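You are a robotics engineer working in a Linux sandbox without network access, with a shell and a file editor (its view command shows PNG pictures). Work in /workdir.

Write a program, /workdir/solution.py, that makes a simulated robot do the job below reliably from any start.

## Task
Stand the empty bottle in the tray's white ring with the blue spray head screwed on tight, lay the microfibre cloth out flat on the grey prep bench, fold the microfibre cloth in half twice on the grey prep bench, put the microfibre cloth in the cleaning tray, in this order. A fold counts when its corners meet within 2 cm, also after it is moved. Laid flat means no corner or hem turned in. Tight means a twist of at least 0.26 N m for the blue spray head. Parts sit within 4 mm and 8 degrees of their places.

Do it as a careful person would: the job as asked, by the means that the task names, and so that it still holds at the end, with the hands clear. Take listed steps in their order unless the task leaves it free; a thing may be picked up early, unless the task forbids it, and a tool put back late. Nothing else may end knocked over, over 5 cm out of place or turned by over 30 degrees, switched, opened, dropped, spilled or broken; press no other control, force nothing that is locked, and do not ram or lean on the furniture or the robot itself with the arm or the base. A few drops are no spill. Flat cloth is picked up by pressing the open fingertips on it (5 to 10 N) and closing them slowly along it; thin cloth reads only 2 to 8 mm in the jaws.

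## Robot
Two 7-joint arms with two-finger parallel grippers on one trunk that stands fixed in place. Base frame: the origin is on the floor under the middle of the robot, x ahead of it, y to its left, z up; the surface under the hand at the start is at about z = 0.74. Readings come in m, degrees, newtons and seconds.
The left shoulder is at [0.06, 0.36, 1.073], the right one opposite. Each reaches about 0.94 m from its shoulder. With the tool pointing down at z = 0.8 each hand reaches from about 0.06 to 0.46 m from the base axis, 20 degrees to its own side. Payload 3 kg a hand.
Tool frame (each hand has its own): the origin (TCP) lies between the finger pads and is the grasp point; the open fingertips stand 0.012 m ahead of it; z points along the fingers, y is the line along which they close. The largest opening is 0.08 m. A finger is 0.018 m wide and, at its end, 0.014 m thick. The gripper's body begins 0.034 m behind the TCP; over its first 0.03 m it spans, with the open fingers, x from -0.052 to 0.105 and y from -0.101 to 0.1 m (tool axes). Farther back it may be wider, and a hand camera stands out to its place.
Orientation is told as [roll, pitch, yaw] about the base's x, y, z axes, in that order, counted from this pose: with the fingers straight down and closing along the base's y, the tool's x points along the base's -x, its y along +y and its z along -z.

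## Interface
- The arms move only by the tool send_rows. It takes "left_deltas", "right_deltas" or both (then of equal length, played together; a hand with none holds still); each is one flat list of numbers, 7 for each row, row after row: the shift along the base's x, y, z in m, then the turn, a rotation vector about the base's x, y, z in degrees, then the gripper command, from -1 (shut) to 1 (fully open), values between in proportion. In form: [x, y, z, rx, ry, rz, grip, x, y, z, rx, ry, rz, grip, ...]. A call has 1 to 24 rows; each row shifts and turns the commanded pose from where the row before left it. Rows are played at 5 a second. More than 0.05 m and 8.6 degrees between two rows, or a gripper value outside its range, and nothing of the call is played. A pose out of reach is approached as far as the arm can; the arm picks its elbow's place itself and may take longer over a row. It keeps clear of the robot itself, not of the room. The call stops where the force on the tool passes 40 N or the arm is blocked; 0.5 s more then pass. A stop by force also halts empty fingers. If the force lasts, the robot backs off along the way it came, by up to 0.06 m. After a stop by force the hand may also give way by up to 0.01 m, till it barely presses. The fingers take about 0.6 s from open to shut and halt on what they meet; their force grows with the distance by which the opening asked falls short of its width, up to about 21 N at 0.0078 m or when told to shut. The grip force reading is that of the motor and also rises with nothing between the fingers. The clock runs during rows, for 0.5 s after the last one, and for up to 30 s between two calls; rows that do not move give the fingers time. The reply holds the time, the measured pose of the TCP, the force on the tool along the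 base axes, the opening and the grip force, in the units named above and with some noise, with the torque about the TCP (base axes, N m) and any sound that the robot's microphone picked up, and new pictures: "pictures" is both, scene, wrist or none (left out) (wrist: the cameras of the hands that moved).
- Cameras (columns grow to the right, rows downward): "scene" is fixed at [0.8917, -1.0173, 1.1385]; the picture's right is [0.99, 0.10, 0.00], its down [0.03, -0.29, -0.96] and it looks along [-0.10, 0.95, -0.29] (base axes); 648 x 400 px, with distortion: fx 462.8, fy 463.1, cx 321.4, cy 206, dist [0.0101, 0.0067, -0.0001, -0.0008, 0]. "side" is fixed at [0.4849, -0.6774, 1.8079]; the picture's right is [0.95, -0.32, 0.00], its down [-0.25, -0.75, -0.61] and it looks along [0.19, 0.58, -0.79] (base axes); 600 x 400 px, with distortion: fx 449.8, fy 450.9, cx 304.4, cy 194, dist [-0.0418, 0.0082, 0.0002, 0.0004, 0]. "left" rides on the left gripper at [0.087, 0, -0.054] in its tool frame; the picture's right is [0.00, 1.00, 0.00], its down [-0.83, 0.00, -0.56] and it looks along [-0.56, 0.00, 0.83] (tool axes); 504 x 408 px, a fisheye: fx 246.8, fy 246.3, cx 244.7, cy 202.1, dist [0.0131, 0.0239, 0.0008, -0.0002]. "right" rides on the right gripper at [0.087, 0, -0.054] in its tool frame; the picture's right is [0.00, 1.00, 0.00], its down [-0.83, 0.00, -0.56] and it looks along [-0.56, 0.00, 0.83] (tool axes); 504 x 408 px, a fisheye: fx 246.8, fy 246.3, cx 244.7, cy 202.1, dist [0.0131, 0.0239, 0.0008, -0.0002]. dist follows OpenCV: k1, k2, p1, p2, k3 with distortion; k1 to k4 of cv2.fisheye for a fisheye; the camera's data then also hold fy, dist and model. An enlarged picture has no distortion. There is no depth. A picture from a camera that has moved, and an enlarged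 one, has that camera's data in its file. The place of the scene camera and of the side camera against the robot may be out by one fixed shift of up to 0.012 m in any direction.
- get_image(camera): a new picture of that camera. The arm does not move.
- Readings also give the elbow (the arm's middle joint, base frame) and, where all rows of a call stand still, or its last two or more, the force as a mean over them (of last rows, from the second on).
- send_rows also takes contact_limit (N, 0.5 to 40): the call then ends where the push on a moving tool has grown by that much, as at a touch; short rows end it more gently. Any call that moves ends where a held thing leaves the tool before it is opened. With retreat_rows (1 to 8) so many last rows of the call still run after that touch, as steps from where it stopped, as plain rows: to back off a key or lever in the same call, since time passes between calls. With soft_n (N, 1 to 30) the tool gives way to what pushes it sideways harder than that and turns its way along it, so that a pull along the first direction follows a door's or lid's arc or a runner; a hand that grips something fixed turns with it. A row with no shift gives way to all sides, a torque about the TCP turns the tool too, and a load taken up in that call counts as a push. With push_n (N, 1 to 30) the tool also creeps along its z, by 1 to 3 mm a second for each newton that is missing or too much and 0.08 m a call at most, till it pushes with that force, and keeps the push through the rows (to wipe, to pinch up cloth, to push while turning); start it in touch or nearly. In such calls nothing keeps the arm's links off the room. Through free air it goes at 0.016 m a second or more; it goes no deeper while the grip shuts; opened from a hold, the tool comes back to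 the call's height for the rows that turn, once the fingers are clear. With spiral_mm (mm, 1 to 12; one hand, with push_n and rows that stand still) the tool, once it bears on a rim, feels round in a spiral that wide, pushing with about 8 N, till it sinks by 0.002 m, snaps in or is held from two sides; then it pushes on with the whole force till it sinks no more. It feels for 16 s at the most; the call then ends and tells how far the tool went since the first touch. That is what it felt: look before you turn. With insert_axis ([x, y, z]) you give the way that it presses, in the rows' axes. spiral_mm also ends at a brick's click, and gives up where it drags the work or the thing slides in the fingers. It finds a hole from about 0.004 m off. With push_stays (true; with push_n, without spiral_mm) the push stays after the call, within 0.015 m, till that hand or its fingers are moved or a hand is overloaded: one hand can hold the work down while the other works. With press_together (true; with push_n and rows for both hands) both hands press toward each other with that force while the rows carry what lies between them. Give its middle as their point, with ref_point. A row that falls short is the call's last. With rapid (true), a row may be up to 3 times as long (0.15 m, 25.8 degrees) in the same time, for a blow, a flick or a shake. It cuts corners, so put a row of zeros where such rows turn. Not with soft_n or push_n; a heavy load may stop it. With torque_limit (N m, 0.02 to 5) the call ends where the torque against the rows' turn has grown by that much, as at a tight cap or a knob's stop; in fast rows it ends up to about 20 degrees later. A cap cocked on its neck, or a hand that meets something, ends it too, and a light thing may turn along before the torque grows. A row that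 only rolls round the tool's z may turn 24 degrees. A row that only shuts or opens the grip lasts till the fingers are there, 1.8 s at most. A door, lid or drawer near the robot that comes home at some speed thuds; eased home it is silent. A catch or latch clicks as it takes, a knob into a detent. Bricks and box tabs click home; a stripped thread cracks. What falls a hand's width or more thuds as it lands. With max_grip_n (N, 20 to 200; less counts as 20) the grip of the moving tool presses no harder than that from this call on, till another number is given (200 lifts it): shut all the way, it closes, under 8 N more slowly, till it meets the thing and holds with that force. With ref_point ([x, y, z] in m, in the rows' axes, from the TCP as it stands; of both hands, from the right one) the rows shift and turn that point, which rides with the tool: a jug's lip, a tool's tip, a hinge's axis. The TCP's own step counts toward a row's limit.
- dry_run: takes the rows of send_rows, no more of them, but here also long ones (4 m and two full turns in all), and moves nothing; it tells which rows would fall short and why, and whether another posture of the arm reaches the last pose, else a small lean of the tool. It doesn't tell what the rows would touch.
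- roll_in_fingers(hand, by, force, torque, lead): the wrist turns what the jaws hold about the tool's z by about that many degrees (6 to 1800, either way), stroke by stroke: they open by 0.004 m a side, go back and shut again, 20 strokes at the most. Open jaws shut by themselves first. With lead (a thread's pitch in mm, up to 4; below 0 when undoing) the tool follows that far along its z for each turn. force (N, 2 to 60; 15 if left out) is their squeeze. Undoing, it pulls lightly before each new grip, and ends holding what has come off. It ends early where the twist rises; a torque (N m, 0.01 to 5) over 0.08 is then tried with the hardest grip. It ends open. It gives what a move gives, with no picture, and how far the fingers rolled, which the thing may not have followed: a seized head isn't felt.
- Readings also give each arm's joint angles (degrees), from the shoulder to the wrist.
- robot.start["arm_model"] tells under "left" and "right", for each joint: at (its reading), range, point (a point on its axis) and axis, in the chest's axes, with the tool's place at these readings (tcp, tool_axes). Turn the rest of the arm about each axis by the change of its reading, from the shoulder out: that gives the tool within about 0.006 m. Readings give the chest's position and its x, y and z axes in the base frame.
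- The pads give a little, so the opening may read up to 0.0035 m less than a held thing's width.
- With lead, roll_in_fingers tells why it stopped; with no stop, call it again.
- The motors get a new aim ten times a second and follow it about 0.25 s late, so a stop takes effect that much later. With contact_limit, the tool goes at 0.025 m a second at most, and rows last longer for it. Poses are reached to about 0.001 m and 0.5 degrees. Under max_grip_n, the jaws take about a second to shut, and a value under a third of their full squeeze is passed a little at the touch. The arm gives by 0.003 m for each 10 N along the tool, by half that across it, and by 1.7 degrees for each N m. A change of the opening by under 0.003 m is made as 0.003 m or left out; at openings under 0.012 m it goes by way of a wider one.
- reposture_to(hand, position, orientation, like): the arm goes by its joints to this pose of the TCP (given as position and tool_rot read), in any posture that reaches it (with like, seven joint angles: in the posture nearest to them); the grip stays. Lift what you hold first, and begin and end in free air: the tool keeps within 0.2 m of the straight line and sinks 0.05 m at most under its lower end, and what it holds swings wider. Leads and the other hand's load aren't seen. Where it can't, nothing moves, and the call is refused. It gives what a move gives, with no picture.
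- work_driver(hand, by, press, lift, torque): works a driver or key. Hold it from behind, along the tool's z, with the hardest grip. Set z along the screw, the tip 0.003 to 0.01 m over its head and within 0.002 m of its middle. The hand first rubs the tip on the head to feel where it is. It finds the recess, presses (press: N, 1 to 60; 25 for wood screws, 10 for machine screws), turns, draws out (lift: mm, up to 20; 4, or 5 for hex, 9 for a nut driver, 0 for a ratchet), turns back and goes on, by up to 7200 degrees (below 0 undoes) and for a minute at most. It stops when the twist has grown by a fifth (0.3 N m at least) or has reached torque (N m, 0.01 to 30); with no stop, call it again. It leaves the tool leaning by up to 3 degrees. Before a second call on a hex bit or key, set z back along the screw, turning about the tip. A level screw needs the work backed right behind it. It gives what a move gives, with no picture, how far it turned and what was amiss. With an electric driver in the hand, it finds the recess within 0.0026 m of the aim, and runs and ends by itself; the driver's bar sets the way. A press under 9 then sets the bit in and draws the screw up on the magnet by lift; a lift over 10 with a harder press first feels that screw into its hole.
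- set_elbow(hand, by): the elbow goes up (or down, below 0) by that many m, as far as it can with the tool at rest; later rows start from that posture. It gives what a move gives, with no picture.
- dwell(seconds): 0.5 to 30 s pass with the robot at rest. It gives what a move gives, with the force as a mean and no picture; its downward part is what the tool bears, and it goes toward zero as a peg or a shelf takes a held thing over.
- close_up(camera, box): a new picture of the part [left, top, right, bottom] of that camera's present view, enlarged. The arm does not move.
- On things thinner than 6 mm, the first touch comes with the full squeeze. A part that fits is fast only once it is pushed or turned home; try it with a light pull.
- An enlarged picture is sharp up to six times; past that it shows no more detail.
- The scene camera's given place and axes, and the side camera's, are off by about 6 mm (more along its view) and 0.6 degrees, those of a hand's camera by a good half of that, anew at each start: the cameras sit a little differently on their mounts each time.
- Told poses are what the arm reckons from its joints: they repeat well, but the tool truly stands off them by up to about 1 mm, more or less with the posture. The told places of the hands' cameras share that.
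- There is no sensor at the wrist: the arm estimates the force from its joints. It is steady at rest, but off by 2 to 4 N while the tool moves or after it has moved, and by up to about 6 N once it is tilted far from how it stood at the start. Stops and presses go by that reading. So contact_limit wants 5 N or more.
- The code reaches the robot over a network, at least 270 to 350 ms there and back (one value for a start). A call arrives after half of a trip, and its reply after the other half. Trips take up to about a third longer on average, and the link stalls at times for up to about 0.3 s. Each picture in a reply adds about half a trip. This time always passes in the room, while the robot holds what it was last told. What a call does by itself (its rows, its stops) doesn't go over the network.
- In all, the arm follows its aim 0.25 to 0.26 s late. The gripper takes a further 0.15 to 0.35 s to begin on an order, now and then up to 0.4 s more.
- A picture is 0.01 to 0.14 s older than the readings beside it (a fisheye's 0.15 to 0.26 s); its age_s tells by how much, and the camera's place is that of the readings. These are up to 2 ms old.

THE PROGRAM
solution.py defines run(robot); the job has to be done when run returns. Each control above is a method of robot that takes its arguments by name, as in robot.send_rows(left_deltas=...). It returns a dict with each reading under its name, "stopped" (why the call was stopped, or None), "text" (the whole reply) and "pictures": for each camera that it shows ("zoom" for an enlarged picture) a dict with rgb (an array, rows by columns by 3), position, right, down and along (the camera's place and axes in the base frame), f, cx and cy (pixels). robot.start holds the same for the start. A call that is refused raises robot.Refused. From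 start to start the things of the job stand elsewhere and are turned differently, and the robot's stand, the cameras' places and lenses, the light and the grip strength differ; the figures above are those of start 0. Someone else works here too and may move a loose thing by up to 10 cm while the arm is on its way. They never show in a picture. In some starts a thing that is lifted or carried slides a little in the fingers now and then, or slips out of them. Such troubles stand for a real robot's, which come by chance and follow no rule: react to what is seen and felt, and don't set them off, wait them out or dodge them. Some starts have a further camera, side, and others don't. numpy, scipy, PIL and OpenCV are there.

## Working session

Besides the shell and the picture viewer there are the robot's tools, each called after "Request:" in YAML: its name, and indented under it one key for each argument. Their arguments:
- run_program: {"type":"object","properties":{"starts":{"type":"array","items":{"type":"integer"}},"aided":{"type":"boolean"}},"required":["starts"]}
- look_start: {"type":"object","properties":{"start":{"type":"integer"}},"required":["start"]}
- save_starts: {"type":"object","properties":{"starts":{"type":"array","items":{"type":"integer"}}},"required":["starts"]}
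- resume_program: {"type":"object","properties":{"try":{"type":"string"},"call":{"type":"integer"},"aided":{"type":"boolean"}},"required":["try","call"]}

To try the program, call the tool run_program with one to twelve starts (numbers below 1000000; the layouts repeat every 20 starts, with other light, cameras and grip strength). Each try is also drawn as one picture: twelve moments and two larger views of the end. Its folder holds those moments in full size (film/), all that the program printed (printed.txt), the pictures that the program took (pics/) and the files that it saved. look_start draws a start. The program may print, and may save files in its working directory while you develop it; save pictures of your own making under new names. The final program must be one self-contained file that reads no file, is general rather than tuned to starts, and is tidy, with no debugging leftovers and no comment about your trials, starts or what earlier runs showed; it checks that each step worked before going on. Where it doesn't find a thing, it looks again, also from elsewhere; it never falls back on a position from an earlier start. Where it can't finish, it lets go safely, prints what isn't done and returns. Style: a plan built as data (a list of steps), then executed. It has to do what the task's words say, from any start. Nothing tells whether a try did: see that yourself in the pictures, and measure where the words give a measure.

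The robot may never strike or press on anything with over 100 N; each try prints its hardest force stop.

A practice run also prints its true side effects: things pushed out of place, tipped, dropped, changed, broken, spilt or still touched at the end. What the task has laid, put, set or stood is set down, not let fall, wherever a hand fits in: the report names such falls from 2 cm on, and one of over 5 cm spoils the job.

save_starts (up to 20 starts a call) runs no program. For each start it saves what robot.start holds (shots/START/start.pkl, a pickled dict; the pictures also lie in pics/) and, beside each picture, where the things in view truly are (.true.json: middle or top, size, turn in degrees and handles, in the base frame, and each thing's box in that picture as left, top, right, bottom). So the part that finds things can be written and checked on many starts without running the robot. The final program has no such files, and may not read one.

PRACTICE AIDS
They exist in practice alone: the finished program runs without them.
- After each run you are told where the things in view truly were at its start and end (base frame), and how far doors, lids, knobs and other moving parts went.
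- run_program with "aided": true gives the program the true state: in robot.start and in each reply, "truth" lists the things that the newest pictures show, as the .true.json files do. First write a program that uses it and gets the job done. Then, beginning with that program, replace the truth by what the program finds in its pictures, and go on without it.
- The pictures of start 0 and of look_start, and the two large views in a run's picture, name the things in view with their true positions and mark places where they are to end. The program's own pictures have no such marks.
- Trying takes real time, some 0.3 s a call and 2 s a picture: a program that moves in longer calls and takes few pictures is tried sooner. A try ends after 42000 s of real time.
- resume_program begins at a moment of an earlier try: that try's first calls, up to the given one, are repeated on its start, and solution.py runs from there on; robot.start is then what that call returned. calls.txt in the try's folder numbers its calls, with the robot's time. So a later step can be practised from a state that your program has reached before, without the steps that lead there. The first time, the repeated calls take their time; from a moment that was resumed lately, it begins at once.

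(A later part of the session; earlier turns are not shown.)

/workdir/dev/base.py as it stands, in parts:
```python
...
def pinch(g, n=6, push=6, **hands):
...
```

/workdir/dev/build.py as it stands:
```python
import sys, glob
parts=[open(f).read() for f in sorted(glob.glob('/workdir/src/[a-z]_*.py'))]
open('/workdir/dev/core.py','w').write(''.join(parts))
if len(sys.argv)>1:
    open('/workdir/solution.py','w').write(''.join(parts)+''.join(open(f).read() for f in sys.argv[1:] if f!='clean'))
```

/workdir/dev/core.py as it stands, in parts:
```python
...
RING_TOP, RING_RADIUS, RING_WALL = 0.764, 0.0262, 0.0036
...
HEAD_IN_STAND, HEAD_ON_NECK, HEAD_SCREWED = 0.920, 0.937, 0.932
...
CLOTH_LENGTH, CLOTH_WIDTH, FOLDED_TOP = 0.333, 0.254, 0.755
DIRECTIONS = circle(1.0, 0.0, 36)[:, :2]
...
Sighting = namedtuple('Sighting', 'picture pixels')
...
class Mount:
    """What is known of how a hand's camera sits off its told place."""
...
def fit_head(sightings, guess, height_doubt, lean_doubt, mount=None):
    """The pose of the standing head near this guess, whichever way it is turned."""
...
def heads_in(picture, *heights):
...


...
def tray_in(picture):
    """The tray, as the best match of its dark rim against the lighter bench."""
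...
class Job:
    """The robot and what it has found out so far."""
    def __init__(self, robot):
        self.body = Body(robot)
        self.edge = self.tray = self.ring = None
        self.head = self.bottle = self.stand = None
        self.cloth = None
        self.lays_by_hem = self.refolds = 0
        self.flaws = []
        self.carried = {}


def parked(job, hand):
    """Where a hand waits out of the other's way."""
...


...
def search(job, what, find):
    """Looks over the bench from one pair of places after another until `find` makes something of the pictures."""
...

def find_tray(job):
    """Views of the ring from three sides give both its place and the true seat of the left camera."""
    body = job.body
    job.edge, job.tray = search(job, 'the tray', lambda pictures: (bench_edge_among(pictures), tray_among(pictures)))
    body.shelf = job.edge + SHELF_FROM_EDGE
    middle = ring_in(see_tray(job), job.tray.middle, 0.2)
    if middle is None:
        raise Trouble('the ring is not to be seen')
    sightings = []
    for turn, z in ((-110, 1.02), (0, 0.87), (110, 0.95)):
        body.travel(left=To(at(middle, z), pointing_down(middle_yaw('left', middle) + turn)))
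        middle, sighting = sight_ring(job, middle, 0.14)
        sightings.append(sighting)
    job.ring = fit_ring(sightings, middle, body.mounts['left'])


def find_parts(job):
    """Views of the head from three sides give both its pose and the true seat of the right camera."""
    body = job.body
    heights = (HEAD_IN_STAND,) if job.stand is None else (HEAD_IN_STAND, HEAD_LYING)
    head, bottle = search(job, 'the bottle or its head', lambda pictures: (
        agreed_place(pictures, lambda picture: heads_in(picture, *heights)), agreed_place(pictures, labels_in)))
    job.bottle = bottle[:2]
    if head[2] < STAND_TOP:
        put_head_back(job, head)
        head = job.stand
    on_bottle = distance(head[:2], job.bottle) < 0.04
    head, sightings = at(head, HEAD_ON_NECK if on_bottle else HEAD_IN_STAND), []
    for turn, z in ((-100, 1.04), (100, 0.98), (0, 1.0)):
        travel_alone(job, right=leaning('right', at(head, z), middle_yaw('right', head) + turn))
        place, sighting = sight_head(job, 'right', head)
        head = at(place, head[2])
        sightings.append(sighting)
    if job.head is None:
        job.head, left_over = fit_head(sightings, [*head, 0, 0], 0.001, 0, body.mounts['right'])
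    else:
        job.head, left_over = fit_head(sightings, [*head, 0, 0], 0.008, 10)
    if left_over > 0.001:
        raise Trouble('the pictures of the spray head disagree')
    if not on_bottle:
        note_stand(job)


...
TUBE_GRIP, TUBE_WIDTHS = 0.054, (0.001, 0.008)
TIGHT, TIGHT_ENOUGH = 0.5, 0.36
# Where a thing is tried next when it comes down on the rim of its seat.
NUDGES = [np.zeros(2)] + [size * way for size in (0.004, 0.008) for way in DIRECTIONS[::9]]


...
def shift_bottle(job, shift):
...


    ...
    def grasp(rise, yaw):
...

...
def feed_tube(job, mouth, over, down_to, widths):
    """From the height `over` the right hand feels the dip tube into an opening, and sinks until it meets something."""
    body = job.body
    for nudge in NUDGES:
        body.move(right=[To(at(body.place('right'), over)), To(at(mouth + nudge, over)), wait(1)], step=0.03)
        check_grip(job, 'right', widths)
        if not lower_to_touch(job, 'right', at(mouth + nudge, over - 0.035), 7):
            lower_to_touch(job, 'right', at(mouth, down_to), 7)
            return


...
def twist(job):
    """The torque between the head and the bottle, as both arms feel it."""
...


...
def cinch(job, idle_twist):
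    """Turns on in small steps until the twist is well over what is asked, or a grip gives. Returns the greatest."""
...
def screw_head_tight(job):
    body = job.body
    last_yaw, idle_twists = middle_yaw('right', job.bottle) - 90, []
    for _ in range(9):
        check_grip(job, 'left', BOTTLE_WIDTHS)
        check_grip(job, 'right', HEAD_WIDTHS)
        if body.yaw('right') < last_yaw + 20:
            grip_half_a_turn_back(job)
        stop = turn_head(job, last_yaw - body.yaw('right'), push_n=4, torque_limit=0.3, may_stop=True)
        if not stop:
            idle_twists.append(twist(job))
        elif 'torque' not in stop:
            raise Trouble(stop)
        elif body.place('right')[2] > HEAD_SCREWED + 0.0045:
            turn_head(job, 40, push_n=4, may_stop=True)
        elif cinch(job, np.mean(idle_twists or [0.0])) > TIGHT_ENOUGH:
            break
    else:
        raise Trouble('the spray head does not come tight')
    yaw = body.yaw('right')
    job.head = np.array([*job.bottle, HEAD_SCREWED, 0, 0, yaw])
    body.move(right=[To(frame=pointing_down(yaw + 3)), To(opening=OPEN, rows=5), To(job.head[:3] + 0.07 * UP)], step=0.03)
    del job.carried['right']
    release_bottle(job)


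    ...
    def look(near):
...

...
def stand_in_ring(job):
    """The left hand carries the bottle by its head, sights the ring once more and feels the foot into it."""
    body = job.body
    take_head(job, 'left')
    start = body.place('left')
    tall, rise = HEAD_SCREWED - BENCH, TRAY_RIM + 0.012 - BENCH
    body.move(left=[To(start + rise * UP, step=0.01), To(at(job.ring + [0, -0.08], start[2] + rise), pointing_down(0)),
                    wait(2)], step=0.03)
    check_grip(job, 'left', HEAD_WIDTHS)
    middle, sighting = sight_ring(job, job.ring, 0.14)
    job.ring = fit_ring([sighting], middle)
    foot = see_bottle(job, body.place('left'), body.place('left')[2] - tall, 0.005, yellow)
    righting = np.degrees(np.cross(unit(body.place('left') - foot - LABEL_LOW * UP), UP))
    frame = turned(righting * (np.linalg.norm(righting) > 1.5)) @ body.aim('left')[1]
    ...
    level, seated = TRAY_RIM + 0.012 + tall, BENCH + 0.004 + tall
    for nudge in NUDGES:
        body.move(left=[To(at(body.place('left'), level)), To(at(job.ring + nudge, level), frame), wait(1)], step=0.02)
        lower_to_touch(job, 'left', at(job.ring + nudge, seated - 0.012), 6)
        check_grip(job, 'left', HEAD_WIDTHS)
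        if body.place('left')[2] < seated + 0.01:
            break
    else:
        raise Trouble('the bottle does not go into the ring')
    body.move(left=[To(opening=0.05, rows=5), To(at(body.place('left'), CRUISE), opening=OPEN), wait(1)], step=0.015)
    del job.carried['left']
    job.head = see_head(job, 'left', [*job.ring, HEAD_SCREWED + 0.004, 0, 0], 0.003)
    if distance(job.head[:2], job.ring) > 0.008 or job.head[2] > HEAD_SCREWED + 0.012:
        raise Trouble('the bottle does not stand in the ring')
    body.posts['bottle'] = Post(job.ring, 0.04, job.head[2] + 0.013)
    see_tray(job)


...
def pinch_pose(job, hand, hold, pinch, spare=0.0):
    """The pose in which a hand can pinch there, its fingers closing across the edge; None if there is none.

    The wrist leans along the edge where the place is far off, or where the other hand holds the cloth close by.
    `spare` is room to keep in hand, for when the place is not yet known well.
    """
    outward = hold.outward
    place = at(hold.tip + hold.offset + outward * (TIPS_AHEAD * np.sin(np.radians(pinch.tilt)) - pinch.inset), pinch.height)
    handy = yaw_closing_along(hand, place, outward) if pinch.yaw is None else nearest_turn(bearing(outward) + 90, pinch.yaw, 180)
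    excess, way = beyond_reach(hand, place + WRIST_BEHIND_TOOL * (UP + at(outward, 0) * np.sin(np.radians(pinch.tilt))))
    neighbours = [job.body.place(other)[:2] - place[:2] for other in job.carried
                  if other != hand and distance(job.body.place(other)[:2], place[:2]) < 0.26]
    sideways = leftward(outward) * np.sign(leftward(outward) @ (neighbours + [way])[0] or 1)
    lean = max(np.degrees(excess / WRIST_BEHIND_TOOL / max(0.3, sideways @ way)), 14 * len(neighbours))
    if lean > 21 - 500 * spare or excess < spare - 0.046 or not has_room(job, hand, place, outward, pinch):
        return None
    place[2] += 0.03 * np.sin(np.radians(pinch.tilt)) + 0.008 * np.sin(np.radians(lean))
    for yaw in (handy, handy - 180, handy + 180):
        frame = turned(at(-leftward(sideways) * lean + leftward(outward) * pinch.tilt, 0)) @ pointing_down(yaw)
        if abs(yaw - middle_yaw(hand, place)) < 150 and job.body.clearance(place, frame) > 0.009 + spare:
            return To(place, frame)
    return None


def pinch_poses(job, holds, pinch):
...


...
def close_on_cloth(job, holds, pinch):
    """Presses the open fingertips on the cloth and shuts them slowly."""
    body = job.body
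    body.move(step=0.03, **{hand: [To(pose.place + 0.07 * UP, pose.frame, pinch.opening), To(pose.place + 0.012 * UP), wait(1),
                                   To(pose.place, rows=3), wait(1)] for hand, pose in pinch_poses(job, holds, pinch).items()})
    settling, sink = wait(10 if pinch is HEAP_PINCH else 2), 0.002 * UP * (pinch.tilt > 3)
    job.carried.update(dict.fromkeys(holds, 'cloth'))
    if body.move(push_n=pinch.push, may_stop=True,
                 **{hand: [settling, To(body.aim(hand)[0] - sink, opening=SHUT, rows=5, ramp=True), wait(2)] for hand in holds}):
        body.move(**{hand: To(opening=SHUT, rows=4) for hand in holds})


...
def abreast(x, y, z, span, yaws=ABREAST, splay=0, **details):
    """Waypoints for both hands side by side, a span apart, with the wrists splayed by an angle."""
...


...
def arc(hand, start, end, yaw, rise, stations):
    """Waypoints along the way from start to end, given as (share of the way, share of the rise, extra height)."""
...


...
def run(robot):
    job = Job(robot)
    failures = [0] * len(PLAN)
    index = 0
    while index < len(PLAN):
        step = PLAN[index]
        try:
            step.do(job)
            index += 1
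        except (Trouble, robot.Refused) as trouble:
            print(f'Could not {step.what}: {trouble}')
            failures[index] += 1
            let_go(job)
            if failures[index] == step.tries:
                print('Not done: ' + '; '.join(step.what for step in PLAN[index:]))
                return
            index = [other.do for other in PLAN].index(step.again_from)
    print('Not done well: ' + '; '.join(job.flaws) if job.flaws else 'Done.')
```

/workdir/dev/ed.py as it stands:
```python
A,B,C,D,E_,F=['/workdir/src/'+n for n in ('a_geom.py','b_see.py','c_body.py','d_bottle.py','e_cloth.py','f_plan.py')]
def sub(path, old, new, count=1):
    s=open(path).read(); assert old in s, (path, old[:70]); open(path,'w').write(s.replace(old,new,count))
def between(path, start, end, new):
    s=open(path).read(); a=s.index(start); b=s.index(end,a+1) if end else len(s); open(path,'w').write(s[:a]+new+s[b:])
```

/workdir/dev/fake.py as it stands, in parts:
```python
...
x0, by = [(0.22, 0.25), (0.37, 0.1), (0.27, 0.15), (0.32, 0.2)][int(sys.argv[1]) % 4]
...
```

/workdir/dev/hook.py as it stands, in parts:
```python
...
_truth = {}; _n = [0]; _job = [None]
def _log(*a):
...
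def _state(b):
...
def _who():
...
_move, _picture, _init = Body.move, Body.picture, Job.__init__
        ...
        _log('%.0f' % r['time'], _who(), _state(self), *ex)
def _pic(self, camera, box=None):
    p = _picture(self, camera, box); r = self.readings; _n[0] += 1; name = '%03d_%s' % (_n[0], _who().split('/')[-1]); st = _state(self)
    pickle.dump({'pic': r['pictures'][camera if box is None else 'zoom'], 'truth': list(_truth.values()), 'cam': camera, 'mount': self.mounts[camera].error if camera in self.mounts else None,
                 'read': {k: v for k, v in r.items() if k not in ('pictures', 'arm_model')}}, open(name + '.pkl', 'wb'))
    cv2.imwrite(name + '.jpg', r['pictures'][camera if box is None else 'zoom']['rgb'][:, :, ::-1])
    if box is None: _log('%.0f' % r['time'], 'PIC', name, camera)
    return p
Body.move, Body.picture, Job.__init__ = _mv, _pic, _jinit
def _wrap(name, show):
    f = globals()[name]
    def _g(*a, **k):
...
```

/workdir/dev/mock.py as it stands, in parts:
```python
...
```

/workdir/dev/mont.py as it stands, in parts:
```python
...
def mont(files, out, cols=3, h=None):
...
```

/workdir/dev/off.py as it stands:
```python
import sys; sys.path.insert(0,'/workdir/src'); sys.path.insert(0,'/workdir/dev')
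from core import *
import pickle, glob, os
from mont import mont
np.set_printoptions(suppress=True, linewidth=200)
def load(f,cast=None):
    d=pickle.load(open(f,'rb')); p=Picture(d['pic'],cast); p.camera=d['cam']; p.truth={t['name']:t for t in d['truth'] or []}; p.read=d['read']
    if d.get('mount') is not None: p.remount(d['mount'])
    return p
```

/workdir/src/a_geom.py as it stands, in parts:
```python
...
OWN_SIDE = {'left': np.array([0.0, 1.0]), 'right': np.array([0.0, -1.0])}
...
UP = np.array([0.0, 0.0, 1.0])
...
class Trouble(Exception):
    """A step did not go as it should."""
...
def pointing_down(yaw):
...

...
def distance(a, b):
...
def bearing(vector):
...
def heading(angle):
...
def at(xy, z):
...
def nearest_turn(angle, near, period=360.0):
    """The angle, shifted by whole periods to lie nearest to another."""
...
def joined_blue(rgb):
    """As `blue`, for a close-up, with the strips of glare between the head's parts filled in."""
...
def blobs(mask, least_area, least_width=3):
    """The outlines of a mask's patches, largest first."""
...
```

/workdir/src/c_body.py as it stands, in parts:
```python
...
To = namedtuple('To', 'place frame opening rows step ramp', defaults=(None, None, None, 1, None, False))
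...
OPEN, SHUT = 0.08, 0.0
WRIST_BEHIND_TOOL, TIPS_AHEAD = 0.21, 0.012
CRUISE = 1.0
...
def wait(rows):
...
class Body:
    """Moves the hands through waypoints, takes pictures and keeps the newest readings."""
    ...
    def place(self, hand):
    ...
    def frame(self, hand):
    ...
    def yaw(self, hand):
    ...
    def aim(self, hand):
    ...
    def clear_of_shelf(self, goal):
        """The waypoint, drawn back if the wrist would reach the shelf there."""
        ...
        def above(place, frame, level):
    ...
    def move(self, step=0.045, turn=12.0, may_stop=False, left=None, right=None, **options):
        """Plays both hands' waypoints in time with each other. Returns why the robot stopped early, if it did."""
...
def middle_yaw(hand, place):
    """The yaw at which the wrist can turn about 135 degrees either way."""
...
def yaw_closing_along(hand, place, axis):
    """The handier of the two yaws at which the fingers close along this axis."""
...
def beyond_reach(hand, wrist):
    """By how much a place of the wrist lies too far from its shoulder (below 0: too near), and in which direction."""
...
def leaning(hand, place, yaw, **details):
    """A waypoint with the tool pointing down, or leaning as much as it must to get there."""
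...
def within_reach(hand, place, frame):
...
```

```bash
cd /workdir/dev; cat > t228.py <<'EOF'
from off import *
fs=sorted(glob.glob('../runs/052_start228/*_sight_head.pkl'))
print(len(fs))
ims=[]
for k in range(0,len(fs),6):
    S=[]
    for w,c in zip(fs[k:k+6:2],fs[k+1:k+6:2]):
        pw=load(w); p=load(c,pw.cast); o=blobs(joined_blue(p.rgb),2000,11)[0]; S.append(Sighting(p,o))
        im=np.clip(p.rgb,0,255).astype(np.uint8)[:,:,::-1].copy(); cv2.polylines(im,[o.astype(np.int32)],True,(0,0,255),1); ims.append(im)
    M=Mount(); pose,lo=fit_head(S,[0.544,-0.106,HEAD_IN_STAND,0,0],0.001,0,M); print(pose.round(4),lo, p.truth['blue spray head']['centre'], p.truth['blue spray head']['yaw'])
mont(ims[:6],'/workdir/view/m.png')
EOF
python t228.py; grep '^!!' ../runs/052_start228/log.txt
```

```text
24
[ 0.5425 -0.1089  0.9199  0.      0.     96.6356] 0.0002441783445970557 [0.542, -0.103, 0.844] -84.0
[ 0.5425 -0.109   0.9199  0.      0.     96.5096] 0.0002657422715976984 [0.542, -0.103, 0.844] -84.0
[ 0.5423 -0.1087  0.9199  0.      0.     96.5343] 0.00018009685092929987 [0.542, -0.103, 0.844] -84.0
[ 0.5423 -0.1089  0.9199  0.      0.     96.5416] 0.00027503409999178103 [0.542, -0.103, 0.844] -84.0
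!! Trouble('the pictures of the spray head disagree')
!! Trouble('the pictures of the spray head disagree')
!! Trouble('the pictures of the spray head disagree')
!! Trouble('the pictures of the spray head disagree')
```

```bash
cd /workdir; cat > dev/tw.py <<'EOF'
import glob,re,numpy as np
for run in sorted(glob.glob('/workdir/runs/05[012]_start*')):
    L=open(run+'/log.txt').read().split('\n')
    idx=[i for i,l in enumerate(L) if l.startswith('== screw')]
    for i in idx:
        j=i-1
        while ' T' not in L[j]: j-=1
        def tw(l):
            m=re.search(r' T(-?[\d.]+)/(-?[\d.]+)',l); return (float(m[2])-float(m[1]))/2
        out=['pre %.2f'%tw(L[j])]
        for l in L[i+1:]:
            if l.startswith('=='): break
            if 'turn_head' in l:
                z=re.search(r'R\(\S+ \S+ (\d+)\)',l)[1]
                out.append(('STOP' if 'torque' in l.lower() and 'stop' in l.lower() else 'idle')+' %.2f z%s'%(tw(l),z))
            if '> cinch' in l: out.append('C'+l.split()[-1])
        print(run[-7:],' | '.join(out))
EOF
python dev/tw.py
```

```text
tart201 pre -0.12 | idle -0.16 z936 | idle -0.15 z934 | STOP -0.43 z931 | C0.58
tart202 pre -0.20 | idle -0.17 z935 | idle -0.18 z931 | STOP -0.50 z928 | C0.98
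tart203 pre 0.04 | idle -0.03 z936 | idle -0.05 z932 | idle 0.19 z927 | STOP -0.28 z929 | C0.84
tart204 pre 0.07 | idle -0.10 z936 | idle 0.01 z933 | STOP -0.47 z929 | C0.57
tart206 pre 0.03 | idle 0.08 z937 | idle 0.12 z934 | idle 0.16 z931 | STOP 0.04 z931 | C0.73
tart207 pre -0.22 | idle -0.20 z935 | idle -0.12 z930 | STOP -0.23 z930 | C0.11 | STOP -0.42 z928 | C0.59
tart208 pre -0.03 | idle -0.04 z936 | idle -0.13 z933 | STOP -0.35 z930 | C0.75
tart209 pre -0.15 | idle -0.15 z936 | idle -0.13 z932 | STOP -0.32 z929 | C0.59
tart210 pre -0.02 | idle -0.10 z936 | idle 0.00 z934 | STOP -0.27 z932 | C0.96
tart211 pre 0.08 | idle 0.10 z936 | idle 0.10 z932 | STOP -0.28 z930 | C0.87
tart212 pre 0.10 | idle 0.04 z936 | STOP 0.08 z933 | C0.09 | idle 0.11 z932 | idle 0.24 z928 | STOP 0.01 z930 | C0.70
tart213 pre -0.31 | idle -0.27 z936 | idle -0.37 z931 | STOP -0.71 z928 | C0.51
tart214 pre -0.30 | idle -0.08 z936 | idle -0.21 z933 | STOP -0.46 z931 | C0.79
tart215 pre -0.15 | idle -0.10 z936 | idle -0.14 z932 | STOP -0.36 z929 | C0.54
tart216 pre -0.07 | idle -0.11 z936 | idle -0.04 z933 | STOP -0.46 z930 | C0.52
tart217 pre 0.23 | idle 0.22 z936 | idle 0.22 z933 | STOP -0.15 z931 | C0.80
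tart218 pre -0.07 | idle -0.20 z936 | idle -0.12 z934 | STOP -0.46 z932 | C0.91
tart219 pre -0.09 | idle 0.01 z937 | idle 0.04 z933 | idle 0.04 z929 | STOP -0.23 z929 | C0.47
tart220 pre 0.16 | idle 0.16 z936 | idle 0.18 z931 | STOP -0.03 z929 | C0.55
tart221 pre 0.27 | idle 0.23 z936 | idle 0.31 z933 | STOP 0.04 z931 | C0.56
tart222 pre -0.16 | STOP -0.16 z936 | C0.01 | idle -0.15 z934 | STOP -0.37 z930 | C0.67
tart223 pre -0.26 | idle -0.25 z935 | STOP -0.18 z932 | C0.22 | STOP 0.02 z930 | C0.33 | STOP -0.01 z931 | C0.26 | idle 0.12 z930 | STOP -0.08 z928 | C0.85
tart224 pre -0.14 | idle -0.07 z936 | idle -0.10 z934 | STOP -0.48 z930 | C0.95
tart225 pre 0.21 | idle 0.27 z936 | STOP 0.17 z935 | C0.01 | idle 0.21 z934 | STOP 0.05 z931 | C0.75
tart226 pre 0.14 | STOP 0.20 z936 | C0.37
tart229 pre -0.05 | idle 0.08 z936 | idle 0.09 z932 | STOP -0.24 z928 | C0.81
tart230 pre -0.20 | idle -0.12 z935 | idle -0.10 z932 | STOP -0.46 z929 | C0.61
tart231 pre -0.15 | idle -0.03 z936 | idle -0.10 z931 | STOP -0.44 z928 | C0.69
tart232 pre -0.02 | idle -0.01 z936 | idle 0.03 z933 | idle 0.21 z931 | STOP -0.40 z932 | C0.57
tart233 pre -0.14 | idle -0.25 z936 | STOP -0.22 z934 | C0.15 | idle -0.17 z932 | STOP -0.13 z930 | C0.29 | STOP -0.04 z930 | C0.70
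tart234 pre -0.10 | idle -0.01 z936 | idle -0.01 z933 | STOP -0.36 z930 | C0.63
tart235 pre 0.01 | idle 0.00 z936 | idle -0.10 z931 | STOP -0.28 z928 | C0.55
tart242 pre 0.01 | idle 0.12 z935 | idle 0.03 z931 | STOP -0.36 z927 | C1.09
```

```bash
cd /workdir; cat > /tmp/e2.py <<'EOF'
import sys; sys.path.insert(0,'/workdir/dev')
from ed import *
sub(D, "        self.lays_by_hem = self.refolds = 0\n", "        self.lays_by_hem = self.refolds = self.setbacks = 0\n")
sub(D, '''def find_tray(job):''', '''def view_yaw(job, hand, place, turn):
    """The yaw for one of several views of a thing; it differs a little after each setback."""
    return middle_yaw(hand, place) + turn + 12 * ((job.setbacks + 1) % 3 - 1)


def find_tray(job):''')
sub(D, "pointing_down(middle_yaw('left', middle) + turn)", "pointing_down(view_yaw(job, 'left', middle, turn))")
sub(D, "leaning('right', at(head, z), middle_yaw('right', head) + turn)", "leaning('right', at(head, z), view_yaw(job, 'right', head, turn))")
sub(F, "            failures[index] += 1\n", "            failures[index] += 1\n            job.setbacks += 1\n")
sub(D, '''TIGHT, TIGHT_ENOUGH = 0.5, 0.36
# Where a thing is tried next when it comes down on the rim of its seat.
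NUDGES = [np.zeros(2)] + [size * way for size in (0.004, 0.008) for way in DIRECTIONS[::9]]
''', '''TIGHT, TIGHT_ENOUGH = 0.5, 0.38


def nudges(step):
    """The offsets at which a thing is tried, one after another, while it comes down on the rim of its seat."""
    return [np.zeros(2)] + [step * ring * heading(angle) for ring in (1, 2) for angle in range(0, 360, 60)]
''')
sub(D, '''    for nudge in NUDGES:
        body.move(right=''', '''    for nudge in nudges(0.004):
        body.move(right=''')
sub(D, '''    for nudge in NUDGES:
        body.move(left=''', '''    for nudge in nudges(0.0022):
        body.move(left=''')
sub(D, '''    else:
        raise Trouble('the bottle does not go into the ring')''', '''    else:
        body.move(left=[To(at(body.place('left'), level)), To(at(start, level), upright), wait(1)], step=0.02)
        raise Trouble('the bottle does not go into the ring')''')
sub(D, "    start = body.place('left')\n    tall, rise", "    start, upright = body.place('left'), body.frame('left')\n    tall, rise")
sub(D, "middle_yaw('right', job.bottle) - 90, []", "middle_yaw('right', job.bottle) - 90, [twist(job)]")
sub(D, "cinch(job, np.mean(idle_twists or [0.0])) > TIGHT_ENOUGH", "cinch(job, max(np.mean(idle_twists), twist(job))) > TIGHT_ENOUGH")
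s=open('/workdir/dev/hook.py').read()
a=s.index('def _pic('); b=s.index('def _wrap')
s=s[:a]+'''def _keep(self, camera, key):
    r = self.readings; _n[0] += 1; name = '%03d_%s' % (_n[0], _who().split('/')[-1]); st = _state(self)
    pickle.dump({'pic': r['pictures'][key], 'truth': list(_truth.values()), 'cam': camera, 'mount': self.mounts[camera].error if camera in self.mounts else None,
                 'read': {k: v for k, v in r.items() if k not in ('pictures', 'arm_model')}}, open(name + '.pkl', 'wb'))
    cv2.imwrite(name + '.jpg', r['pictures'][key]['rgb'][:, :, ::-1])
    if key != 'zoom': _log('%.0f' % r['time'], 'PIC', name, camera)
_close_up = Body.close_up
def _pic(self, camera):
    p = _picture(self, camera); _keep(self, camera, camera); return p
def _zoom(self, camera, *a):
    p = _close_up(self, camera, *a); _keep(self, camera, 'zoom'); return p
Body.move, Body.picture, Body.close_up, Job.__init__ = _mv, _pic, _zoom, _jinit
'''+s[b:]
open('/workdir/dev/hook.py','w').write(s)
EOF
python /tmp/e2.py; python dev/build.py; python dev/mock.py; cat dev/fake.py | head -80; awk 'length>120' src/*.py | wc -l
```

```text
undefined set()
unused {'_S'}
"""Kinematic stand-in with drawn pictures: runs the cloth part of solution.py to catch slips of the pen."""
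import sys, pickle, traceback, os, numpy as np, cv2, importlib.util
os.makedirs('/tmp/fake_start%s' % sys.argv[1], exist_ok=True); os.chdir('/tmp/fake_start%s' % sys.argv[1]); open('log.txt', 'w')
spec = importlib.util.spec_from_file_location('sol', '/workdir/solution.py'); S = importlib.util.module_from_spec(spec); spec.loader.exec_module(S)
from scipy.spatial.transform import Rotation as Rot
st = pickle.load(open('/workdir/shots/0/start.pkl', 'rb'))
x0, by = [(0.22, 0.25), (0.37, 0.1), (0.27, 0.15), (0.32, 0.2)][int(sys.argv[1]) % 4]
TR = np.array([x0 + .205, by + .31]); RING = TR + [.108, .04]
def rect(x, y, d, b): return np.array([[x, y - b / 2], [x + d, y - b / 2], [x + d, y + b / 2], [x, y + b / 2]])
class R:
    class Refused(Exception): pass
    def __init__(s):
        s.start = st; s.r = {k: v for k, v in st.items() if k != 'pictures'}; s.r['stopped'] = None; s.r['text'] = ''
        s.p = {h: np.array(st[h + '_position']) for h in S.HANDS}; s.f = {h: S.tool_frame(*st[h + '_tool_rot']) for h in S.HANDS}
        s.poly = np.array([[x0 + .05, by - .36], [x0 + .2, by - .33], [x0 + .21, by - .24], [x0 + .07, by - .2]])
    def reply(s):
        for h in S.HANDS:
            s.r[h + '_position'] = s.p[h].tolist(); s.r[h + '_tool_rot'] = Rot.from_matrix(s.f[h] @ np.diag([-1., 1, -1])).as_euler('xyz', degrees=True).tolist()
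            s.r[h + '_elbow'] = np.array([*S.SHOULDER[h], 1.4])
        s.r['truth'] = [dict(name='microfibre cloth', own_corners=[[*c, .745] for c in s.poly[:4]], lies_open=1, top_z=.75)]
        return dict(s.r)
    def send_rows(s, left_deltas=None, right_deltas=None, **o):
        for h, d in (('left', left_deltas), ('right', right_deltas)):
            for row in np.reshape(d or [], (-1, 7)):
                k = 3 if o.get('rapid') else 1; assert np.linalg.norm(row[:3]) <= .05 * k and np.linalg.norm(row[3:6]) <= 8.6 * k and abs(row[6]) <= 1, row
                s.p[h] = s.p[h] + row[:3]; s.f[h] = S.turned(row[3:6]) @ s.f[h]; s.r[h + '_width'] = max(.003, (row[6] + 1) * .04)
                assert s.p[h][2] > 0.75, s.p[h]
        s.r['time'] += len(left_deltas or right_deltas) / 35 + .9
        n = [f.name for f in traceback.extract_stack()]; l, r = s.p['left'][:2], s.p['right'][:2]
        if n[-2] != 'move' and 'move' not in n: return s.reply()
        if 'travel' in n: pass
        elif 'trail_from_right_hand' in n: s.poly = r + np.array([[0, -.02], [.08, .17], [0.0, .385], [-.07, .2]])
        elif 'lay_doubled' in n: u = S.unit(l - r); v = -S.leftward(u); s.poly = np.array([r - .015 * u, r + .14 * u + .17 * v, (l + r) / 2 + .14 * v, l - .14 * u + .17 * v, l + .015 * u])
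        elif 'lay_down' in n and 'release_cloth' in n: s.poly = rect(l[0] - .31, (l[1] + r[1]) / 2, .333, .254)
        elif 'fold_once' in n and 'release_cloth' in n: s.poly = rect(s.poly[1][0] - .17, s.poly[:, 1].mean(), .17, .254)
        elif 'lift_left_end' in n and s.p['left'][2] > .84 and np.ptp(s.poly[:, 1]) > .2: s.poly = rect(s.poly[0][0], s.poly[0][1] + .068, .17, .136)
        elif 'slide_beside_tray' in n: s.poly = rect(l[0] - .085, l[1] + .015, .17, .136)
        elif 'draw_into_tray' in n and 'release_cloth' in n: s.poly = rect(TR[0] - .107, TR[1], .175, .14)
        elif 'fetch_cloth' in n and 'release_cloth' in n: s.poly = rect(l[0] - .05, l[1] + .05, .1, .16)
        return s.reply()
    def set_elbow(s, **k): return s.reply()
    def pic(s, camera):
        d = dict(st['pictures'][camera])
        if camera in S.HANDS:
            f = s.f[camera]; d['position'] = s.p[camera] + f @ S.CAMERA_ON_TOOL
            d['right'], d['down'], d['along'] = f @ [0, 1, 0], f @ S.unit([-.83, 0, -.56]), f @ S.unit([-.56, 0, .83])
        return d
    def draw(s, d, camera):
        p = S.Picture(camera, d); im = np.full(d['rgb'].shape, 150, np.uint8)
        def fill(poly, z, c):
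            pts = np.concatenate([np.linspace(a, b, 20) for a, b in zip(poly, np.roll(poly, -1, 0))]); cv2.fillPoly(im, [(p.pixels(np.c_[pts, np.full(len(pts), z)]) * 16).clip(-1e6, 1e6).astype(np.int32)], c, cv2.LINE_AA, 4)
        fill(rect(TR[0] - .15, TR[1], .3, .22), .766, (20, 20, 20)); fill(s.poly, .743, (200, 150, 0)); fill(rect(RING[0] - .02, RING[1], .04, .02), .932, (30, 80, 200))
        d['rgb'] = im; return d
    def get_image(s, camera): return dict(s.reply(), pictures={camera: s.draw(s.pic(camera), camera)})
    def close_up(s, camera, box):
        d = s.pic(camera); p = S.Picture(camera, d); c = np.array([box[0] + box[2], box[1] + box[3]]) / 2; al = p.rays(c); ri = S.unit(np.cross(p.axes[1], al))
        d.update(along=al, right=ri, down=np.cross(al, ri), f=d['f'] * 500 / (box[2] - box[0]), cx=250, cy=250, model=None, dist=None, rgb=np.zeros((500, 500, 3), np.uint8)); d['fy'] = d['f']
        return dict(s.reply(), pictures={'zoom': s.draw(d, camera)})
def ready(job):
    job.edge, job.tray, job.ring, job.stand = x0, S.Tray(TR, np.array([1., 0]), 1), RING, np.array([x0 + .34, by - .27]); job.body.shelf = x0 + .455
    job.body.posts.update(stand=S.Post(job.stand, .012, .892), bottle=S.Post(RING, .04, .945))
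S.PLAN[:7] = [S.Step('ready', ready, ready, 1)]
r = R(); S.run(r); print('t', r.r['time'])
39
```

```bash
cd /workdir; sed -i 's/S.Picture(camera, d)/S.Picture(d)/g' dev/fake.py; cp dev/core.py /tmp/core_before.py; awk 'length>120 {print FILENAME":"FNR": "$0}' src/*.py
```

```text
src/b_see.py:280:     """A place on the edge of the uppermost layer, and its direction: the innermost light hem that ends in a step down."""
src/b_see.py:307:     """How far apart the corners of the layers lie at this place: those in the outline and that of the uppermost layer."""
src/c_body.py:134:             return self.clear_of_shelf(To(within_reach(hand, raised, frame), frame)).place if level > place[2] + 0.05 else raised
src/c_body.py:139:             route = [To(above(here, frame, min(level, CRUISE + 0.03))), goal._replace(place=above(goal.place, goal.frame, level)),
src/d_bottle.py:36:     job.body.travel(**{hand: goals.get(hand) or parked(job, hand) for hand in HANDS if hand in goals or hand not in job.carried})
src/d_bottle.py:58:     return max(filter(None, (tray_in(picture) for picture in pictures if picture.fisheye)), key=lambda tray: tray.score, default=None)
src/d_bottle.py:73:         heads = [place[:2] for place, _ in heads_in(picture, bottle.top - 0.013) if distance(place[:2], job.tray.middle) < 0.17]
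src/d_bottle.py:109:     pose, left_over = fit_pose([sighting], label_misfit, [*place[:2], foot, 0, 0, 0], [0.02, 0.02, height_doubt, 0, 0, 0])
src/d_bottle.py:125:     pose, left_over = fit_pose(sightings, ring_misfit, [*middle, RING_TOP, 0, 0, 0], [0.02, 0.02, 0.0005, 0, 0, 0], mount)
src/d_bottle.py:237:     shift = np.array([min(np.sqrt(max(0.73 ** 2 - offset[1] ** 2, 0.4 ** 2)) - offset[0], body.shelf - 0.07 - job.bottle[0]), 0, 0])
src/d_bottle.py:258:     body.move(step=0.014, **{hand: [grasp(0.04, body.yaw(hand))._replace(opening=0.05), grasp(0, body.yaw(hand)), wait(1)]})
src/d_bottle.py:337:     """Draws the head out of its stand and feeds its dip tube into the neck. If it is there already, sets it straight."""
src/d_bottle.py:402:     body.move(right=[To(frame=pointing_down(yaw + 3)), To(opening=OPEN, rows=5), To(job.head[:3] + 0.07 * UP)], step=0.03)
src/e_cloth.py:30:     """Brings a hand's camera over this spot, the other hand's if the nearer one does not get there. Returns the hand."""
src/e_cloth.py:50:         found = [cloth_in(picture, np.array([0.55, 0.1]), np.array([0.4, 0.62])) for picture in pictures if picture.fisheye]
src/e_cloth.py:68:     """Whether both fingers come down on the bench or on the tray's floor, and within the hand's own part of the bench."""
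src/e_cloth.py:82:     place = at(hold.tip + hold.offset + outward * (TIPS_AHEAD * np.sin(np.radians(pinch.tilt)) - pinch.inset), pinch.height)
src/e_cloth.py:83:     handy = yaw_closing_along(hand, place, outward) if pinch.yaw is None else nearest_turn(bearing(outward) + 90, pinch.yaw, 180)
src/e_cloth.py:118:     body.move(step=0.03, **{hand: [To(pose.place + 0.07 * UP, pose.frame, pinch.opening), To(pose.place + 0.012 * UP), wait(1),
src/e_cloth.py:119:                                    To(pose.place, rows=3), wait(1)] for hand, pose in pinch_poses(job, holds, pinch).items()})
src/e_cloth.py:123:                  **{hand: [settling, To(body.aim(hand)[0] - sink, opening=SHUT, rows=5, ramp=True), wait(2)] for hand in holds}):
src/e_cloth.py:150:     """Pinches the cloth with one hand or both, after a look from close by. A hand that misses takes more cloth next time.
src/e_cloth.py:177:     job.body.move(**{hand: [To(opening=opening, rows=4), To(back), To(back + 0.08 * UP)] for hand, back in backs.items()})
src/e_cloth.py:184:     return [tilted(leaning(hand, at([x, y] + OWN_SIDE[hand] * span / 2, z), yaws[hand], **details), OWN_SIDE[hand], splay)
src/e_cloth.py:262:     """How a hand takes the first of these tips that it can get at: along its middle line, or as near to that as there is room."""
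src/e_cloth.py:282:     inner = sorted(((place + cloth.middle) / 2 for place in cloth.outline[::40]), key=lambda place: distance(place, cloth.middle))
src/e_cloth.py:283:     choices = ({'left': Hold(place, np.zeros(2), heading(angle))} for place in [cloth.middle] + inner for angle in (90, 0, 45, -45))
src/e_cloth.py:318:     return sorted((tip for tip in job.cloth.tips if distance(tip.place, held) > 0.15), key=lambda tip: -distance(tip.place, held))
src/e_cloth.py:339:     """Draws the diagonal between the hands taut and lays the cloth down doubled on it, its free corners pointing away."""
src/e_cloth.py:349:         return [leaning(hand, at(middle + line * side * span / 2 + [ahead, 0], z), yaws[hand]) for hand, side in zip(HANDS, (1, -1))]
src/e_cloth.py:351:     move_both(job, [[To(at(body.place(hand), 0.82)) for hand in HANDS], abreast(start[0], (start[1] + middle[1]) / 2, 1.0, span, yaws),
src/e_cloth.py:399:     """Whether the right hand passes the stand in the first fold, and the left one fits beside the tray in the second."""
src/e_cloth.py:473:     body.move(step=0.035, **{hand: arc(hand, starts[hand], starts[hand] + away * (CLOTH_LENGTH - 0.05), yaws[hand], fold.rise,
src/e_cloth.py:534:     body.move(left=arc('left', start, end, body.yaw('left') + fold.turn, fold.rise, ((0.7, 0.85, 0), (0.92, 0, 0.042), (1, 0, 0.018)))
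src/e_cloth.py:543:     """Presses on the folded cloth with the open fingers and slides it along the bench until it is level with its place."""
src/e_cloth.py:551:                     To(at(end, 0.764), pointing_down(nearest_turn(bearing(along) + 90, yaw, 180))), wait(2), To(at(end, 0.83))], step=0.02)
src/e_cloth.py:564:             (end - across * 0.198, STOW_HEIGHT, 1), (end - across * 0.045, STOW_HEIGHT, 1), (end - across * 0.015, 0.79, 0.3), (end, 0.772, 0)]
src/e_cloth.py:565:     body.move(left=[tilted(leaning('left', at(place, z), yaw), -across, STOW_TILT * share) for place, z, share in path] + [wait(1)], step=0.03)
src/f_plan.py:33:     holding = [hand for hand in upright if hand in job.carried and body.openings[hand] == SHUT and body.width(hand) > 0.001]
```

```bash
cd /workdir; cat > /tmp/e3.py <<'EOF'
import sys; sys.path.insert(0,'/workdir/dev')
from ed import *
sub(B, '''"""A place on the edge of the uppermost layer, and its direction: the innermost light hem that ends in a step down."""''',
 '''"""A place on the uppermost layer's edge, and its direction: the innermost light hem that ends in a step down."""''')
sub(B, '''"""How far apart the corners of the layers lie at this place: those in the outline and that of the uppermost layer."""''',
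 '''"""How far apart the layers' corners lie at this place: those in the outline and that of the uppermost layer."""''')
sub(C, '''            return self.clear_of_shelf(To(within_reach(hand, raised, frame), frame)).place if level > place[2] + 0.05 else raised
''', '''            if level > place[2] + 0.05:
                return self.clear_of_shelf(To(within_reach(hand, raised, frame), frame)).place
            return raised
''')
sub(C, '''            route = [To(above(here, frame, min(level, CRUISE + 0.03))), goal._replace(place=above(goal.place, goal.frame, level)),
                     To(goal.place), wait(1)]''', '''            route = [To(above(here, frame, min(level, CRUISE + 0.03))),
                     goal._replace(place=above(goal.place, goal.frame, level)), To(goal.place), wait(1)]''')
sub(D, '''parked(job, hand) for hand in HANDS if hand in goals or hand not in job.carried})''', '''parked(job, hand)
                       for hand in HANDS if hand in goals or hand not in job.carried})''')
sub(D, '''    return max(filter(None, (tray_in(picture) for picture in pictures if picture.fisheye)), key=lambda tray: tray.score, default=None)''',
'''    return max(filter(None, (tray_in(picture) for picture in pictures if picture.fisheye)),
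               key=lambda tray: tray.score, default=None)''')
sub(D, '''heads_in(picture, bottle.top - 0.013) if distance''', '''heads_in(picture, bottle.top - 0.013)
                 if distance''')
sub(D, '''[*place[:2], foot, 0, 0, 0], [0.02''', '''[*place[:2], foot, 0, 0, 0],
                               [0.02''')
sub(D, '''[*middle, RING_TOP, 0, 0, 0], [0.02''', '''[*middle, RING_TOP, 0, 0, 0],
                               [0.02''')
sub(D, '''    shift = np.array([min(np.sqrt(max(0.73 ** 2 - offset[1] ** 2, 0.4 ** 2)) - offset[0], body.shelf - 0.07 - job.bottle[0]), 0, 0])
    if shift[0] < -0.015:
        shift_bottle(job, shift)
''', '''    reach = np.sqrt(max(0.73 ** 2 - offset[1] ** 2, 0.4 ** 2))
    shift = min(reach - offset[0], body.shelf - 0.07 - job.bottle[0])
    if shift < -0.015:
        shift_bottle(job, np.array([shift, 0, 0]))
''')
sub(D, '''    body.move(step=0.014, **{hand: [grasp(0.04, body.yaw(hand))._replace(opening=0.05), grasp(0, body.yaw(hand)), wait(1)]})''',
'''    yaw = body.yaw(hand)
    body.move(step=0.014, **{hand: [grasp(0.04, yaw)._replace(opening=0.05), grasp(0, yaw), wait(1)]})''')
sub(D, '''"""Draws the head out of its stand and feeds its dip tube into the neck. If it is there already, sets it straight."""''',
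 '''"""Draws the head out of its stand and feeds its dip tube into the neck; if it is there, sets it straight."""''')
sub(D, '''To(job.head[:3] + 0.07 * UP)], step=0.03)''', '''To(job.head[:3] + 0.07 * UP)],
              step=0.03)''')
sub(E_, '''"""Brings a hand's camera over this spot, the other hand's if the nearer one does not get there. Returns the hand."""''',
 '''"""Brings the nearer hand's camera over this spot, or else the other one's. Returns the hand."""''')
sub(E_, '''np.array([0.4, 0.62])) for picture in pictures if picture.fisheye]''', '''np.array([0.4, 0.62]))
                 for picture in pictures if picture.fisheye]''')
sub(E_, '''"""Whether both fingers come down on the bench or on the tray's floor, and within the hand's own part of the bench."""''',
 '''"""Whether both fingers come down on the bench or on the tray's floor, and within the hand's own range."""''')
sub(E_, '''    outward = hold.outward
    place = at(hold.tip + hold.offset + outward * (TIPS_AHEAD * np.sin(np.radians(pinch.tilt)) - pinch.inset), pinch.height)
    handy = yaw_closing_along(hand, place, outward) if pinch.yaw is None else nearest_turn(bearing(outward) + 90, pinch.yaw, 180)
    excess, way = beyond_reach(hand, place + WRIST_BEHIND_TOOL * (UP + at(outward, 0) * np.sin(np.radians(pinch.tilt))))
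''', '''    outward, slope = hold.outward, np.sin(np.radians(pinch.tilt))
    place = at(hold.tip + hold.offset + outward * (TIPS_AHEAD * slope - pinch.inset), pinch.height)
    handy = yaw_closing_along(hand, place, outward)
    if pinch.yaw is not None:
        handy = nearest_turn(handy, pinch.yaw, 180)
    excess, way = beyond_reach(hand, place + WRIST_BEHIND_TOOL * (UP + at(outward, 0) * slope))
''')
sub(E_, "place[2] += 0.03 * np.sin(np.radians(pinch.tilt)) + ", "place[2] += 0.03 * slope + ")
sub(E_, '''    body.move(step=0.03, **{hand: [To(pose.place + 0.07 * UP, pose.frame, pinch.opening), To(pose.place + 0.012 * UP), wait(1),
                                   To(pose.place, rows=3), wait(1)] for hand, pose in pinch_poses(job, holds, pinch).items()})
''', '''    body.move(step=0.03, **{hand: [To(pose.place + 0.07 * UP, pose.frame, pinch.opening), To(pose.place + 0.012 * UP),
                                   wait(1), To(pose.place, rows=3), wait(1)]
                            for hand, pose in pinch_poses(job, holds, pinch).items()})
''')
sub(E_, '''    if body.move(push_n=pinch.push, may_stop=True,
                 **{hand: [settling, To(body.aim(hand)[0] - sink, opening=SHUT, rows=5, ramp=True), wait(2)] for hand in holds}):
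''', '''    closing = {hand: [settling, To(body.aim(hand)[0] - sink, opening=SHUT, rows=5, ramp=True), wait(2)]
               for hand in holds}
    if body.move(push_n=pinch.push, may_stop=True, **closing):
''')
sub(E_, '''"""Pinches the cloth with one hand or both, after a look from close by. A hand that misses takes more cloth next time.
''', '''"""Pinches the cloth with one hand or both, after a close look. A hand that misses takes more cloth next time.
''')
sub(E_, '''To(back + 0.08 * UP)] for hand, back in backs.items()})''', '''To(back + 0.08 * UP)]
                     for hand, back in backs.items()})''')
sub(E_, '''yaws[hand], **details), OWN_SIDE[hand], splay)
            for hand in HANDS]''', '''yaws[hand], **details),
                   OWN_SIDE[hand], splay) for hand in HANDS]''')
sub(E_, '''"""How a hand takes the first of these tips that it can get at: along its middle line, or as near to that as there is room."""''',
 '''"""How a hand takes the first of these tips that it can get at, as near to its middle line as there is room."""''')
sub(E_, '''cloth.outline[::40]), key=lambda place: distance(place, cloth.middle))''', '''cloth.outline[::40]),
                   key=lambda place: distance(place, cloth.middle))''')
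sub(E_, '''heading(angle))} for place in [cloth.middle] + inner''', '''heading(angle))}
               for place in [cloth.middle] + inner''')
sub(E_, '''distance(tip.place, held) > 0.15), key=''', '''distance(tip.place, held) > 0.15),
                  key=''')
sub(E_, '''"""Draws the diagonal between the hands taut and lays the cloth down doubled on it, its free corners pointing away."""''',
 '''"""Draws the diagonal between the hands taut and lays the cloth down doubled on it, its free corners ahead."""''')
sub(E_, '''yaws[hand]) for hand, side in zip(HANDS, (1, -1))]''', '''yaws[hand])
                for hand, side in zip(HANDS, (1, -1))]''')
sub(E_, '''for hand in HANDS], abreast(start[0], (start[1] + middle[1]) / 2, 1.0, span, yaws),''', '''for hand in HANDS],
                    abreast(start[0], (start[1] + middle[1]) / 2, 1.0, span, yaws),''')
sub(E_, '''"""Whether the right hand passes the stand in the first fold, and the left one fits beside the tray in the second."""''',
 '''"""Whether the right hand passes the stand in the first fold and the left one the tray in the second."""''')
sub(E_, '''    body.move(step=0.035, **{hand: arc(hand, starts[hand], starts[hand] + away * (CLOTH_LENGTH - 0.05), yaws[hand], fold.rise,
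                                       ((0.08, 0, 0.035), (0.3, 0.8, 0), (0.5, 1, 0))) + [wait(1)] for hand in HANDS})
''', '''    body.move(step=0.035, **{hand: arc(hand, start, start + away * (CLOTH_LENGTH - 0.05), yaws[hand], fold.rise,
                                       ((0.08, 0, 0.035), (0.3, 0.8, 0), (0.5, 1, 0))) + [wait(1)]
                             for hand, start in starts.items()})
''')
sub(E_, '''fold.rise, ((0.7, 0.85, 0), (0.92, 0, 0.042), (1, 0, 0.018)))
              + [wait(1)], step=0.03)''', '''fold.rise,
                       ((0.7, 0.85, 0), (0.92, 0, 0.042), (1, 0, 0.018))) + [wait(1)], step=0.03)''')
sub(E_, '''"""Presses on the folded cloth with the open fingers and slides it along the bench until it is level with its place."""''',
 '''"""Presses on the folded cloth with the open fingers and slides it along until it is level with its place."""''')
sub(E_, '''180))), wait(2), To(at(end, 0.83))], step=0.02)''', '''180))), wait(2),
                    To(at(end, 0.83))], step=0.02)''')
sub(E_, '''STOW_HEIGHT, 1), (end - across * 0.015, 0.79, 0.3), (end, 0.772, 0)]''', '''STOW_HEIGHT, 1),
            (end - across * 0.015, 0.79, 0.3), (end, 0.772, 0)]''')
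sub(E_, '''STOW_TILT * share) for place, z, share in path]''', '''STOW_TILT * share)
                    for place, z, share in path]''')
sub(F, '''    holding = [hand for hand in upright if hand''', '''    holding = [hand for hand in upright
               if hand''')
EOF
python /tmp/e3.py; awk 'length>120 {print FILENAME":"FNR": "$0}' src/*.py; python dev/build.py dev/hook.py; python dev/mock.py; for i in 0 1 2 3; do python dev/fake.py $i 2>&1 | tail -5; done
```

```text
undefined set()
unused {'run', '_S'}
flat t2013 open 1
fold1 [170 170] 170.0
Could not fold the cloth in half again: the lower layer does not come between the fingers
Not done: fold the cloth in half again; put the cloth in the tray; take the hands clear
t 2095.2999999999997
flat t1966 open 1
fold1 [170 170] 170.0
Could not fold the cloth in half again: the lower layer does not come between the fingers
Not done: fold the cloth in half again; put the cloth in the tray; take the hands clear
t 2047.100000000001
flat t1981 open 1
fold1 [170 170] 170.0
Could not fold the cloth in half again: the lower layer does not come between the fingers
Not done: fold the cloth in half again; put the cloth in the tray; take the hands clear
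t 2063.099999999998
flat t1994 open 1
fold1 [170 170] 170.0
Could not fold the cloth in half again: the lower layer does not come between the fingers
Not done: fold the cloth in half again; put the cloth in the tray; take the hands clear
t 2075.899999999998
```

```bash
cd /workdir; sed -i 's/max(.003, (row\[6\]/max(.006, (row[6]/' dev/fake.py; for i in 0 1; do python dev/fake.py $i 2>&1 | tail -6; done; grep -n -A12 'half again' /tmp/fake_start1/log.txt | head -40
```

```text
flat t155 open 1
fold1 [170 170] 170.0
fold_again t203 xy 217 3d 217
stow_cloth t239 xy 224 3d 224
Done.
t 241.99999999999994
flat t148 open 1
fold1 [170 170] 170.0
fold_again t195 xy 217 3d 217
stow_cloth t229 xy 224 3d 224
Done.
t 232.39999999999998
109:== fold the cloth in half again
110-177 travel_alone/go L(659 224 870) y-180 w80.0 R(430 -360 1080) y29 w80.0 (558 -22 5) (728 -22 5) (728 232 5) (558 232 5) 1 top10 
111-177 PIC 030_pinch_cloth left
112-   > corner_in (729 232)
113-180 pinch_cloth/close_on_cloth L(659 223 760) y-180 w30.0 R(430 -360 1080) y29 w80.0 (558 -22 5) (728 -22 5) (728 232 5) (558 232 5) 1 top10 
114-183 pinch_cloth/close_on_cloth L(659 223 758) y-180 w6.0 R(430 -360 1080) y29 w80.0 (558 -22 5) (728 -22 5) (728 232 5) (558 232 5) 1 top10 
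115-185 fold_again/lift_left_end L(659 120 859) y-180 w6.0 R(430 -360 1080) y29 w80.0 (558 -22 5) (728 -22 5) (728 114 5) (558 114 5) 1 top10 
116-185 PIC 031_lift_left_end left
117-   > corner_in (728 -22)
118-188 fold_again L(663 -16 775) y-182 w6.0 R(430 -360 1080) y29 w80.0 (558 -22 5) (728 -22 5) (728 114 5) (558 114 5) 1 top10 
119-190 fold_again/release_cloth L(663 -16 885) y-182 w40.0 R(430 -360 1080) y29 w80.0 (558 -22 5) (728 -22 5) (728 114 5) (558 114 5) 1 top10 
120-193 travel_alone/go L(645 -26 943) y-89 w80.0 R(430 -360 1080) y29 w80.0 (558 -22 5) (728 -22 5) (728 114 5) (558 114 5) 1 top10 
121-193 PIC 032_see_cloth left
```

```bash
cd /workdir; python dev/build.py clean; wc -l solution.py; tail -25 solution.py; python -c "import solution"; grep -n "open(\|pickle\|truth" solution.py; cp solution.py sol_053.py
```

```text
1970 solution.py
    Step('fold the cloth in half again', fold_again, lay_flat, MOST_REFOLDS + 3),
    Step('put the cloth in the tray', stow_cloth, lay_flat, MOST_REFOLDS + 3),
    Step('take the hands clear', withdraw, withdraw, 2),
]


def run(robot):
    job = Job(robot)
    failures = [0] * len(PLAN)
    index = 0
    while index < len(PLAN):
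        step = PLAN[index]
        try:
            step.do(job)
            index += 1
        except (Trouble, robot.Refused) as trouble:
            print(f'Could not {step.what}: {trouble}')
            failures[index] += 1
            job.setbacks += 1
            let_go(job)
            if failures[index] == step.tries:
                print('Not done: ' + '; '.join(step.what for step in PLAN[index:]))
                return
            index = [other.do for other in PLAN].index(step.again_from)
    print('Not done well: ' + '; '.join(job.flaws) if job.flaws else 'Done.')
```

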